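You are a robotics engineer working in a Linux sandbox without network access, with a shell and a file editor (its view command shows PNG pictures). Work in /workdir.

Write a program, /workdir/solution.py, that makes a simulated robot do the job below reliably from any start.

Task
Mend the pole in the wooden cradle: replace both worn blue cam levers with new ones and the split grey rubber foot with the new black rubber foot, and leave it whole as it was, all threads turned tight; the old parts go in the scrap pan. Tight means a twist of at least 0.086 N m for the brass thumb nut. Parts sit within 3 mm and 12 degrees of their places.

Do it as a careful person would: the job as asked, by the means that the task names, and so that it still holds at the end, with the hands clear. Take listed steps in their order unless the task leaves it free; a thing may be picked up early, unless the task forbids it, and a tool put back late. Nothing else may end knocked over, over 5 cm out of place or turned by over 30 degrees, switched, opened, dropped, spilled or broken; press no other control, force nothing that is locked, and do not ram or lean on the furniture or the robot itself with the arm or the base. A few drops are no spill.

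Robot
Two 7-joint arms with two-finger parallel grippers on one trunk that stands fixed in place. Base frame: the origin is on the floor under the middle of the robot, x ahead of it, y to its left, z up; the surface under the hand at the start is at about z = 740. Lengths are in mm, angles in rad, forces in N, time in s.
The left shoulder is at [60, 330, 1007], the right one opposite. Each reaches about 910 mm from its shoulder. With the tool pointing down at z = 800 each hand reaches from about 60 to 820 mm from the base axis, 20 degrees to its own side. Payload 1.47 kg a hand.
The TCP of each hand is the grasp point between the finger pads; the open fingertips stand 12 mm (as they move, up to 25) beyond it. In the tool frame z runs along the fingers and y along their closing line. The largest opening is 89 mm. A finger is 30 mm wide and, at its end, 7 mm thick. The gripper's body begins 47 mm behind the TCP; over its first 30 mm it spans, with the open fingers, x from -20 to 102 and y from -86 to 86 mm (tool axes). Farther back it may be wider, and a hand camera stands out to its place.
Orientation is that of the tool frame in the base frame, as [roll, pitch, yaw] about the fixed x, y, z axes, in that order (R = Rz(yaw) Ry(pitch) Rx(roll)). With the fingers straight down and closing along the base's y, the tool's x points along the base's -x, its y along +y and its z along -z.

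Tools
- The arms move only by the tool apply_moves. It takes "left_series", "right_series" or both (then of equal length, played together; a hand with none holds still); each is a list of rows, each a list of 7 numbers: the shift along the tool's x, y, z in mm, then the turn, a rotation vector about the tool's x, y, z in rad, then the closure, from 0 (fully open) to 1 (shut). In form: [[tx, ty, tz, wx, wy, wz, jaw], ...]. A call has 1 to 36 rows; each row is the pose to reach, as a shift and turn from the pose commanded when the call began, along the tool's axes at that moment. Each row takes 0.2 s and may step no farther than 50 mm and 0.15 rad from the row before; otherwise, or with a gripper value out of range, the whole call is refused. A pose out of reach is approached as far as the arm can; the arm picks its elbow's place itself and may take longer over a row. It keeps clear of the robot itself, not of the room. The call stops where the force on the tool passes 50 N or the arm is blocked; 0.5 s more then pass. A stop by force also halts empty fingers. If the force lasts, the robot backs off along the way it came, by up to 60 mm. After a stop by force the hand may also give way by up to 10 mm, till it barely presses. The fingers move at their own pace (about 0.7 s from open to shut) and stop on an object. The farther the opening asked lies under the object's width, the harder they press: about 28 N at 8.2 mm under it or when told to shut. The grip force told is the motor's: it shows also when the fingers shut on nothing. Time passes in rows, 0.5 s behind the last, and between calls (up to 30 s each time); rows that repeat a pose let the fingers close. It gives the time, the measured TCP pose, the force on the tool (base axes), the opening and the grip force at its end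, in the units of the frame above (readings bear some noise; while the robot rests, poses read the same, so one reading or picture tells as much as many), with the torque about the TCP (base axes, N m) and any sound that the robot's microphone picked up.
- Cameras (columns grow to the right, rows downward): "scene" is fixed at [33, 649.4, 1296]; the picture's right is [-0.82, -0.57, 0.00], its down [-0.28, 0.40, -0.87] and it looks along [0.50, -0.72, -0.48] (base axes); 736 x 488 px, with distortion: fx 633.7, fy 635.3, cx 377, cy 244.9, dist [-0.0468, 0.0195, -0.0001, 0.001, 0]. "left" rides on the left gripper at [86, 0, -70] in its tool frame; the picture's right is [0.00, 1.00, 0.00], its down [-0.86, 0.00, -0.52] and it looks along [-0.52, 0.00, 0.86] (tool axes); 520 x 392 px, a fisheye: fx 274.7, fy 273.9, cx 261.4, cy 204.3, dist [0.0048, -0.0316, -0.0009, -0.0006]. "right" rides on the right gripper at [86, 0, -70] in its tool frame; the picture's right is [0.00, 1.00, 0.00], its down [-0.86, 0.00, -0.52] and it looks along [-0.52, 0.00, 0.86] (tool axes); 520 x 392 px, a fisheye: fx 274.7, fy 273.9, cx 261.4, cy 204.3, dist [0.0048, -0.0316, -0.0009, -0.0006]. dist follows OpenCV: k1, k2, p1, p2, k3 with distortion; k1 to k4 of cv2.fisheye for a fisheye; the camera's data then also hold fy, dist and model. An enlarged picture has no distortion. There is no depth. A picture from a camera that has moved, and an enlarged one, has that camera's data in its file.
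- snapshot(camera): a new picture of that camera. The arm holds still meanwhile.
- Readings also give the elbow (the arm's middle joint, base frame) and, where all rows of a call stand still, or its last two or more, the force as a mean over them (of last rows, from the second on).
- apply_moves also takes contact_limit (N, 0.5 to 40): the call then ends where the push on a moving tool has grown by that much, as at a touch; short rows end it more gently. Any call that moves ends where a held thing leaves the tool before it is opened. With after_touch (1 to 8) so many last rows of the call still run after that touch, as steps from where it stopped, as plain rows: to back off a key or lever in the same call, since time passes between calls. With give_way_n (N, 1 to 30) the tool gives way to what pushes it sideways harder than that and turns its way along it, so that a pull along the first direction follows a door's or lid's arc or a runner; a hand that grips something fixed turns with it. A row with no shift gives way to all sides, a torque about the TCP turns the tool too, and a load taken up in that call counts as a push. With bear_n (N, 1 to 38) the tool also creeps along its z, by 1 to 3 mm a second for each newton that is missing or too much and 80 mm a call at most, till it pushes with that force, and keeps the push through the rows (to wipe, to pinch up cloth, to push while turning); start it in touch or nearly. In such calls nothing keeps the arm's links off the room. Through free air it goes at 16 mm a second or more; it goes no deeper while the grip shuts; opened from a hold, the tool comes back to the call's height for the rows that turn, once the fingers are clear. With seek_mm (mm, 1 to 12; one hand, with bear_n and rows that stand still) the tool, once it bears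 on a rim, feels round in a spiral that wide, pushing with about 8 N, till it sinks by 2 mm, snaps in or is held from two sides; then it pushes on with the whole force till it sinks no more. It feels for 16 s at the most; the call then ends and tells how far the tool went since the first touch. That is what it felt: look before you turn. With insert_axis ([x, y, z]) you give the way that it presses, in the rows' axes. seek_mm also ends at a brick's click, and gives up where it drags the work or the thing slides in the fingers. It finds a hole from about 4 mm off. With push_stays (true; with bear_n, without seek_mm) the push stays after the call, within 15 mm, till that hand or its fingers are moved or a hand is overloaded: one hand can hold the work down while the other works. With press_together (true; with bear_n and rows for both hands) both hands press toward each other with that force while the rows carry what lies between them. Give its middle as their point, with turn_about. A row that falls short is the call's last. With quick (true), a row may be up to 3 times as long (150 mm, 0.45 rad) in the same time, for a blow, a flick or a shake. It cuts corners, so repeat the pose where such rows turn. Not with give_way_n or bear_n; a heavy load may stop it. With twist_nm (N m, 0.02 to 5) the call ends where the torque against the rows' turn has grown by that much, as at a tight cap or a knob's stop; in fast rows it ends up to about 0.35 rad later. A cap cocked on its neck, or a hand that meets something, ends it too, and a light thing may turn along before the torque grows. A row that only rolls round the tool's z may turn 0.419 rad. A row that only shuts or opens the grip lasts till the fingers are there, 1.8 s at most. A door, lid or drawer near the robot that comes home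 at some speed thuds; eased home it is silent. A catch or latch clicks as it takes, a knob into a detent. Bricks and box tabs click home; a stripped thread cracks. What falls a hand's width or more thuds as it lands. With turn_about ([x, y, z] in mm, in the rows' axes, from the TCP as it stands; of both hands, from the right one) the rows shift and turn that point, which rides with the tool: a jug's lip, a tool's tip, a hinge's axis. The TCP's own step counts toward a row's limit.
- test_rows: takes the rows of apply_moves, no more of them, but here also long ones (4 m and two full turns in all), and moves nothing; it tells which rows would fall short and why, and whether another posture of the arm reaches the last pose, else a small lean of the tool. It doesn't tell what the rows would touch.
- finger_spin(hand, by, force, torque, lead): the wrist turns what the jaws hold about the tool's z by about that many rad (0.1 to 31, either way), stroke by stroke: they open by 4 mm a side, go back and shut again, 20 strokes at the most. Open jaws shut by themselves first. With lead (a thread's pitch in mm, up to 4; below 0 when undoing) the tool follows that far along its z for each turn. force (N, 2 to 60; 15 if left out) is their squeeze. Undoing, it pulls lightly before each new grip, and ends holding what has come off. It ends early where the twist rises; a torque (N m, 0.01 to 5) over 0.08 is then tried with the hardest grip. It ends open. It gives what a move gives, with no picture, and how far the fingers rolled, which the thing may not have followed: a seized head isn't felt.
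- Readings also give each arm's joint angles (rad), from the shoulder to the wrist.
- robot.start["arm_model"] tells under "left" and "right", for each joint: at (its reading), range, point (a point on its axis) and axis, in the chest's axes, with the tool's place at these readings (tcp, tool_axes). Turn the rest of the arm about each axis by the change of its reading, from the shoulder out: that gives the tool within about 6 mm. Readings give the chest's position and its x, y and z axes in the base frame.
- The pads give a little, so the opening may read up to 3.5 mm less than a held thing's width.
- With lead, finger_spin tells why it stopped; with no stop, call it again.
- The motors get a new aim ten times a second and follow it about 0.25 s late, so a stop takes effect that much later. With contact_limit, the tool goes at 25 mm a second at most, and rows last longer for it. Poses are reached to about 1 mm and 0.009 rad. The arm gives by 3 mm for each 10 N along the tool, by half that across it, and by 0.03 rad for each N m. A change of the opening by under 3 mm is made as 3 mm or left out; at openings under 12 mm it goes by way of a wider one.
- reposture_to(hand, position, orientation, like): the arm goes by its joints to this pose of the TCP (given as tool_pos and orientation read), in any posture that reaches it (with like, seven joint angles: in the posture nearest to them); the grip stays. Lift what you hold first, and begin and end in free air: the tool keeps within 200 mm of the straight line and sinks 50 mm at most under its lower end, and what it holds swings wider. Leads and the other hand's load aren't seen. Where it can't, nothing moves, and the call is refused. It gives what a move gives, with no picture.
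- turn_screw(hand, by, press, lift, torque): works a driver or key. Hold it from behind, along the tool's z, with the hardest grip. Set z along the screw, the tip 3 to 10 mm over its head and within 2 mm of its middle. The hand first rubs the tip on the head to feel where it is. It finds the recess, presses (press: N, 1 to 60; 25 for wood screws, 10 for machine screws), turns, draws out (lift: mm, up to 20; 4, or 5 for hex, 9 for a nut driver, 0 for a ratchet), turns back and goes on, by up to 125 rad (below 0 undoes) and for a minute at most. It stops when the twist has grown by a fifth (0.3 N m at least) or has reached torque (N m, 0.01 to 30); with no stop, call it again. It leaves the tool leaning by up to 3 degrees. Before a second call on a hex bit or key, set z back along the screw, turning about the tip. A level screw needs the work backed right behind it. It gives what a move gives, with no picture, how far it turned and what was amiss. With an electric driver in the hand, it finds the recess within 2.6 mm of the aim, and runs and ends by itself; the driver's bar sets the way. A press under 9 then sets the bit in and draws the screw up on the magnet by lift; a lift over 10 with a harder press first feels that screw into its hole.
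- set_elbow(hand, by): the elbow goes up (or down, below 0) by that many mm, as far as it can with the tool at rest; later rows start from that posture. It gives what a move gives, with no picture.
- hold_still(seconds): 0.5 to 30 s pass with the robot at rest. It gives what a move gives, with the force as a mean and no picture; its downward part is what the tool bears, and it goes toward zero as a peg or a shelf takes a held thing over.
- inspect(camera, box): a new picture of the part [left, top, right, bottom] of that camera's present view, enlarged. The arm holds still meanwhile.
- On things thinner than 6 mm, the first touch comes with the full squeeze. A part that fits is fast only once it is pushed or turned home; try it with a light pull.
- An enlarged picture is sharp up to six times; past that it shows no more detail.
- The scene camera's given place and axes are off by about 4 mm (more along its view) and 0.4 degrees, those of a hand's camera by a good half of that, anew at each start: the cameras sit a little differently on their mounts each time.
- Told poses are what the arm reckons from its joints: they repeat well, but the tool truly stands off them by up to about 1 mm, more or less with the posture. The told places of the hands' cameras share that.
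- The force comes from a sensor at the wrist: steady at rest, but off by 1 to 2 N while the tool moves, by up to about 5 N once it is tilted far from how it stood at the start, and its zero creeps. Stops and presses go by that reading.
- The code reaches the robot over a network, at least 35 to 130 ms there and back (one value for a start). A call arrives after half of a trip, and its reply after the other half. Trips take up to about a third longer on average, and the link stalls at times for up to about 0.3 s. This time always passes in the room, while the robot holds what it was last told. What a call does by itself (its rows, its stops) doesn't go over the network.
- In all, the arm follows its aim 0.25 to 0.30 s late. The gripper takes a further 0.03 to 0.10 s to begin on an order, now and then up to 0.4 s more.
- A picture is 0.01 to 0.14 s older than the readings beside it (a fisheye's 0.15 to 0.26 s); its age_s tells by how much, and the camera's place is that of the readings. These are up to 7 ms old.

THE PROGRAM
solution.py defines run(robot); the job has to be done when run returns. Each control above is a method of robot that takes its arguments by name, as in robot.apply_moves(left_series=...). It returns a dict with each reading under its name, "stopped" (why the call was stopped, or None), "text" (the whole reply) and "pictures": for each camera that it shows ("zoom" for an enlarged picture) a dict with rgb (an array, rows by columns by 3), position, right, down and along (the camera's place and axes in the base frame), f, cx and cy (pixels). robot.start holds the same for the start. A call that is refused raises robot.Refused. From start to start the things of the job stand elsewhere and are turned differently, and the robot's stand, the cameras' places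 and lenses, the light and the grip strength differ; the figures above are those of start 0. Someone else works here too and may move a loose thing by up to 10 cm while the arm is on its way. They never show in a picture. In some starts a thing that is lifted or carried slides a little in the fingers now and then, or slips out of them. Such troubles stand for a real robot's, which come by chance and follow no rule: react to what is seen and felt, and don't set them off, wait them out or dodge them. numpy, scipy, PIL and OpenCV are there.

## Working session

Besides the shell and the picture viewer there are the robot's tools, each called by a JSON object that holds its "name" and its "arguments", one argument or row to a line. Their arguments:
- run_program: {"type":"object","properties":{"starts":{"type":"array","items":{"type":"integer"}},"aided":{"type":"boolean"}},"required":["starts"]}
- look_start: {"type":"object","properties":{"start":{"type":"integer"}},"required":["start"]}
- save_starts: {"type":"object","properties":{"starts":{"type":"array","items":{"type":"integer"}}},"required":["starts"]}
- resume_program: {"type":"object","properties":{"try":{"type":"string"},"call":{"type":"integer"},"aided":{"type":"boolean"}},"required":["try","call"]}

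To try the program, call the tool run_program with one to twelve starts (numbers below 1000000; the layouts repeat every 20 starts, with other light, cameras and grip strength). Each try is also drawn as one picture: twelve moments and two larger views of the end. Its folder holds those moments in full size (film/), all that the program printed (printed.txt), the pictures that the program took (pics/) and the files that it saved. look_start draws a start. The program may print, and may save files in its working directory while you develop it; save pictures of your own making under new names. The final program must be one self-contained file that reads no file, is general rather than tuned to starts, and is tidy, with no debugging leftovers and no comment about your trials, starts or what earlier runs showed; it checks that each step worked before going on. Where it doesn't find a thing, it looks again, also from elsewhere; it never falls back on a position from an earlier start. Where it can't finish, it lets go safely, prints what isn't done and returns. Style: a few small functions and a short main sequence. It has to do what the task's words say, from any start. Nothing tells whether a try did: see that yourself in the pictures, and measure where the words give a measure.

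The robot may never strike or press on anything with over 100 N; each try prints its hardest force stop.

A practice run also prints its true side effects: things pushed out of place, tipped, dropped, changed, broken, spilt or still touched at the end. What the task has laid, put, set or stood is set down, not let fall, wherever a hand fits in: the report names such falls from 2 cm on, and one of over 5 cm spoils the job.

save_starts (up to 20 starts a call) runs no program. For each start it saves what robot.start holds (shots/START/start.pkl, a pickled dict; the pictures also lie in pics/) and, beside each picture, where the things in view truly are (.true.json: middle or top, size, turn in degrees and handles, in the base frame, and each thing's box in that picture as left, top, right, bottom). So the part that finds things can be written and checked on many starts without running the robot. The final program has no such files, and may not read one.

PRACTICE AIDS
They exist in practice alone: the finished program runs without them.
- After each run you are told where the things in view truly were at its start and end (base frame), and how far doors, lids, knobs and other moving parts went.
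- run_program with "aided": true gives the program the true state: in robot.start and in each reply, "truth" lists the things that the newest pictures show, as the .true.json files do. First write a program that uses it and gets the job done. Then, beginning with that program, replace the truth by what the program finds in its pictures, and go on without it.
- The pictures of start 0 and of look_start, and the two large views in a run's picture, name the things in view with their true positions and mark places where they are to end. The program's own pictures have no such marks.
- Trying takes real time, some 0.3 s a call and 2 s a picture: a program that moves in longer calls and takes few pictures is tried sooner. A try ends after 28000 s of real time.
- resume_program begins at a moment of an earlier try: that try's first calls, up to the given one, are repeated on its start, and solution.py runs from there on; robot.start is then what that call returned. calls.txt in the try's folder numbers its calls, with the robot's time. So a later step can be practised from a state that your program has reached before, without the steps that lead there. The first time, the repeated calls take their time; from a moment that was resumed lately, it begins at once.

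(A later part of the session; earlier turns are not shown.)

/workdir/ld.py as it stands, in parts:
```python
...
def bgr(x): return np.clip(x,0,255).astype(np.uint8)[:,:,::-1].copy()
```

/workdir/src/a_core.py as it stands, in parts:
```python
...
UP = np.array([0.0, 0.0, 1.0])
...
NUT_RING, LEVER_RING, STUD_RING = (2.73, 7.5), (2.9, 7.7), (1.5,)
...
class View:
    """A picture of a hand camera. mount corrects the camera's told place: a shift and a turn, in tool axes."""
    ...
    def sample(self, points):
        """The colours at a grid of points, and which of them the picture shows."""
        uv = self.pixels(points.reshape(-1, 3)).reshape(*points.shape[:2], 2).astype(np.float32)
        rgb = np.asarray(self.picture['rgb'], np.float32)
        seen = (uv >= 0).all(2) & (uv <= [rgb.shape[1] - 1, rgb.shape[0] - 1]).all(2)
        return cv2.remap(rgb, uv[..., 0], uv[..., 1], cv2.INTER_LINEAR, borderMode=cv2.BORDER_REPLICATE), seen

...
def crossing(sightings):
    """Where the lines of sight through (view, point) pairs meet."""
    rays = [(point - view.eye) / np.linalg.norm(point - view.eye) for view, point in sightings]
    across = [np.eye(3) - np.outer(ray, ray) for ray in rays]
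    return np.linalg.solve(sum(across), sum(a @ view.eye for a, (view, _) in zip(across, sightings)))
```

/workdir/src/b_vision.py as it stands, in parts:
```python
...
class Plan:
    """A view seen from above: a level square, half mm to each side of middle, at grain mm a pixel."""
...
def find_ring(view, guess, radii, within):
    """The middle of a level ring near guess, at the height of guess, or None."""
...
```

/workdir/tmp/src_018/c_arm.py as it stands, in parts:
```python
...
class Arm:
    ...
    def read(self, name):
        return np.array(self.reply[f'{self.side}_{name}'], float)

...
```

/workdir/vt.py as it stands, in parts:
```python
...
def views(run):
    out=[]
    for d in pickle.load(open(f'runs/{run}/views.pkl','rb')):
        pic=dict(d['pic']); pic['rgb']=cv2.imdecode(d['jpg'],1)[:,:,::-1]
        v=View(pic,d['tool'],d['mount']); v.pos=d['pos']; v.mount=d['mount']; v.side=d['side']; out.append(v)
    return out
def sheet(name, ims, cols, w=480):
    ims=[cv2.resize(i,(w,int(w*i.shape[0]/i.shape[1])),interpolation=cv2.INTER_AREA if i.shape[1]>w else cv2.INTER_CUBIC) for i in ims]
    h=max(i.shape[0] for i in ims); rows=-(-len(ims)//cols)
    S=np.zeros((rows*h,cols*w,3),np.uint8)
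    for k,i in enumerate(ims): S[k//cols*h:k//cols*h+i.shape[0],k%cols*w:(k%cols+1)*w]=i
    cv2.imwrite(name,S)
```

```bash
cd /workdir; cat > tmp/v5.py <<'E'
exec(open('vt.py').read())
def log(*a): pass
def rad(view, middle, radius):
    angles = np.linspace(0, 2 * np.pi, 90, endpoint=False)
    rays = np.column_stack([np.cos(angles), np.sin(angles), np.zeros(90)]); model = rays + UP
    ticks = radius + np.linspace(-.6, .6, 41)
    rgb, seen = view.sample(middle + rays[:, None] * ticks[:, None])
    steep = np.linalg.norm(np.gradient(cv2.GaussianBlur(np.sqrt(rgb + 12), (9, 1), 0), axis=1), axis=2)
    crest = np.maximum(steep - 0.7 * steep.max(1, keepdims=True), 1e-9); edge = crest @ ticks / crest.sum(1)
    return least_squares(lambda p: (model @ p - edge), [0, 0, radius], loss='cauchy', f_scale=0.04).x[2]
V=views('018_start88'); M=V[11].mount
ims=[]
for g,idx in (([586.3,95.3,809.4],(1,2,3,4,11,12)),([585.7,170.3,809.4],(1,2,3,4,18,19))):
    g=np.array(g); S=[]
    for i in idx:
        v=View(V[i].picture,V[i].tool,M); r=find_ring(v,g,NUT_RING,8); S.append((v,r)); print(i,r-g,round(rad(v,r,2.73),3),round(rad(v,r,7.5),3))
        ims.append(bgr(np.exp(Plan(v,g,14,0.1).level)-12))
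    print(crossing(S[:4]),crossing(S[4:]))
sheet('tmp/a.png',ims,6,250)
E
python3 tmp/v5.py; grep -n -i "nut\|pole" runs/018_start88/calls.txt | head -3; ls runs/018_start88/pics | head -3
```

```text
1 [0.01 0.04 0.  ] 2.778 7.627
2 [ 0.15 -0.18  0.  ] 2.822 7.552
3 [-0.05 -0.05  0.  ] 2.799 7.499
4 [0.04 0.07 0.  ] 2.795 7.464
11 [-0.85  0.76  0.  ] 2.898 7.672
12 [3.63 1.43 0.  ] 2.897 7.764
[586.34  95.26 809.34] [587.57  95.64 812.73]
1 [0.   0.04 0.  ] 2.802 7.593
2 [ 0.23 -0.03  0.  ] 2.75 7.588
3 [-0.09 -0.02  0.  ] 2.751 7.576
4 [ 0.04 -0.09  0.  ] 2.791 7.602
18 [-0.59  2.09  0.  ] 2.9 7.672
19 [3.61 2.69 0.  ] 2.887 7.741
[585.76 170.25 809.46] [587.11 171.94 812.55]
000_left.json
000_left.png
000_right.json
```

View /workdir/tmp/a.png

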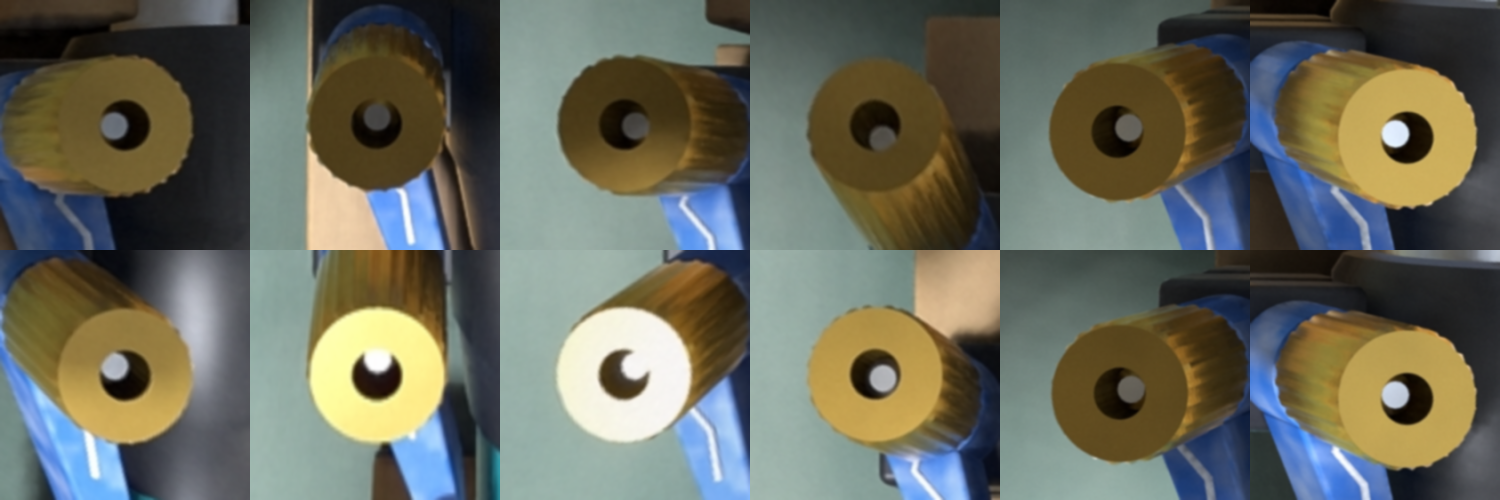

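```bash
cd /workdir; for r in runs/016_* runs/017_* runs/018_*; do echo "${r:5} $(grep -m1 ' board ' $r/log.txt | awk '{print $4,$5}') $(grep -m1 ' v[0-9]* measured' $r/log.txt | cut -d'[' -f3)"; done | paste - - ; sed -n 1,12p runs/018_start88/calls.txt | cut -c1-220; ls runs/018_start88/pics | wc -l; cat runs/018_start88/pics/000_left.json | head -c 600
```

```text
016_start21  	016_start22  
016_start23  	016_start24  
016_start25  	016_start26  
016_start27  	016_start28  
016_start29  	016_start30  
016_start31  	016_start32  
017_start41 754.20 750.35 0.1 0.1 0.1]	017_start42 753.90 748.40 0.2 -0.1 -0.2]
017_start43 754.70 755.67 -0.2 -0.2 -0.0]	017_start45 754.20 753.81 -0.0 0.1 -0.1]
017_start46 754.10 753.96 -0.3 0.0 -0.1]	017_start48 753.80 756.96 0.7 0.1 1.3]
017_start53 754.50 752.57 -0.2 0.2 0.1]	017_start54 754.10 756.85 0.1 0.1 0.2]
017_start55 753.90 754.57 0.2 0.2 -0.0]	017_start56 754.20 750.93 -0.1 0.2 -0.1]
017_start57 754.30 756.63 0.2 -0.0 0.0]	017_start58 754.20 755.54 -0.1 -0.2 0.4]
018_start60 754.10 763.48 0.0 -0.1 0.0]	018_start61 754.00 754.00 -0.2 0.0 0.4]
018_start64 754.20 753.12 0.1 0.2 0.2]	018_start67 754.10 754.07 -0.0 0.1 0.2]
018_start69 754.30 752.02 -0.1 -0.2 0.3]	018_start70 754.30 753.16 0.0 -0.1 0.0]
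018_start71 754.10 761.16 0.1 0.0 -0.1]	018_start72 754.40 754.59 0.3 -0.1 -0.2]
018_start79 754.10 758.13 0.4 -0.1 0.2]	018_start82 754.10 753.82 -0.2 -0.1 -0.0]
018_start88 753.40 750.00 1.2 0.4 3.3]	018_start97 753.90 749.82 -0.5 -0.3 0.0]
1 1.9 s reposture_to
2 3.9 s reposture_to
3 7.6 s apply_moves
4 7.7 s inspect
5 9.4 s apply_moves
6 9.6 s inspect
7 12.5 s apply_moves
8 12.6 s inspect
9 15.6 s apply_moves
10 15.7 s inspect
11 18.6 s apply_moves
12 18.8 s inspect
184
{"position": [245.5, 207.9, 1190.6], "right": [-0.0083, 1.0, 0.0023], "down": [0.855, 0.006, 0.5186], "along": [0.5186, 0.0063, -0.8551], "f": 274.7, "cx": 261.4, "cy": 204.3, "fy": 273.9, "dist": [0.0048, -0.0316, -0.0009, -0.0006], "model": "fisheye", "age_s": 0.194}
```

```bash
cd /workdir; for r in 017_start41 017_start54 018_start60 018_start88; do grep -A14 -m1 "on stud" runs/$r/log.txt | grep '~l' | cut -c1-120 | head -6; done; grep -h "set down" runs/017_start41/log.txt | cut -c1-60
```

```text
 389.9   ~l [645.0 182.4 865.6] e [-0.0 -0.2 0.4] y 1.50 F [-0.3 0.4 -0.1] op 25.5 3  
 392.6   ~l [644.9 182.5 829.3] e [-0.1 -0.1 0.1] y 1.50 F [-0.3 0.4 -0.2] op 25.5 10  
 394.5   ~l [645.0 182.9 822.4] e [0.0 0.3 5.2] y 1.50 F [-0.5 0.3 0.4] op 25.5 9 stopped in row 7 (left hand): the forc
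 395.3   ~l [645.1 182.8 823.7] e [0.1 0.2 0.3] y 1.50 F [-0.2 0.4 -0.1] op 25.5 1  
 396.7   ~l [644.9 183.0 823.8] e [-0.1 0.4 0.4] y 1.50 F [-1.1 2.0 0.3] op 5.7 2  
 400.3   ~l [645.2 182.4 845.5] e [0.2 -0.2 0.1] y 1.50 F [-0.2 0.1 0.0] op 5.7 15  
 374.6   ~l [592.6 -14.7 865.1] e [-0.3 -0.3 -0.0] y 1.47 F [0.0 -0.4 0.1] op 25.7 3  
 377.2   ~l [593.3 -14.6 829.1] e [0.4 -0.1 0.0] y 1.47 F [0.1 -0.5 0.4] op 25.7 10  
 379.2   ~l [593.2 -14.4 822.5] e [0.2 0.1 5.4] y 1.47 F [0.0 -0.5 0.7] op 25.7 9 stopped in row 7 (left hand): the forc
 380.0   ~l [593.2 -14.5 823.4] e [0.2 0.0 -0.1] y 1.47 F [0.2 -0.6 0.1] op 25.7 1  
 381.4   ~l [593.4 -14.3 823.5] e [0.4 0.2 0.0] y 1.47 F [0.9 1.5 0.3] op 5.6 2  
 384.9   ~l [592.7 -14.8 846.2] e [-0.3 -0.3 0.7] y 1.47 F [0.2 -0.4 0.1] op 5.6 15  
 380.8   ~l [493.4 -13.8 864.7] e [-0.1 -0.3 -0.4] y 1.50 F [0.7 0.3 0.6] op 25.7 3  
 383.2   ~l [493.2 -13.8 828.8] e [-0.3 -0.2 -0.3] y 1.50 F [0.5 0.0 0.4] op 25.7 9  
 385.2   ~l [493.4 -13.5 822.2] e [0.0 0.1 5.1] y 1.50 F [0.2 0.3 0.5] op 25.7 8 stopped in row 7 (left hand): the force
 386.0   ~l [493.5 -13.5 823.4] e [0.1 0.1 0.2] y 1.50 F [0.2 -0.2 0.6] op 25.7 1  
 387.4   ~l [493.2 -13.4 823.4] e [-0.2 0.2 0.2] y 1.50 F [-0.8 0.4 0.5] op 5.5 2  
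 391.0   ~l [493.4 -13.4 845.0] e [0.0 0.2 -0.2] y 1.50 F [0.4 0.2 0.0] op 5.5 15  
 386.5   ~l [594.6 137.1 864.2] e [-0.2 -0.2 -0.2] y 1.51 F [-0.5 -0.5 -0.6] op 25.6 3  
 389.0   ~l [594.6 137.1 828.0] e [-0.2 -0.2 -0.4] y 1.51 F [-0.4 -0.5 -0.1] op 25.6 9  
 390.5   ~l [594.9 137.3 824.5] e [0.2 0.1 8.1] y 1.51 F [-0.8 -0.4 0.2] op 25.6 8 stopped in row 5 (left hand): the for
 391.4   ~l [595.0 137.4 825.8] e [0.3 0.2 0.3] y 1.51 F [-0.4 -0.7 -0.6] op 25.6 1  
 392.8   ~l [595.0 137.4 825.8] e [0.3 0.2 0.3] y 1.51 F [-0.8 -0.6 -0.7] op 5.8 2  
 396.5   ~l [594.3 137.2 847.7] e [-0.4 -0.0 0.2] y 1.51 F [-0.4 -0.8 -0.5] op 5.8 15  
 218.9 v18 set down [0.1 -0.1 0.2]
 362.8 v24 set down [0.0 -0.1 0.4]
 418.6 v26 set down [0.4 0.2 -2.2]
 472.3 v30 set down [0.2 0.5 3.6]
 532.5 v33 set down [0.3 0.1 -1.3]
 586.9 v37 set down [0.1 -0.4 1.5]
1103.9 v71 set down [0.8 -0.3 2.1]
```

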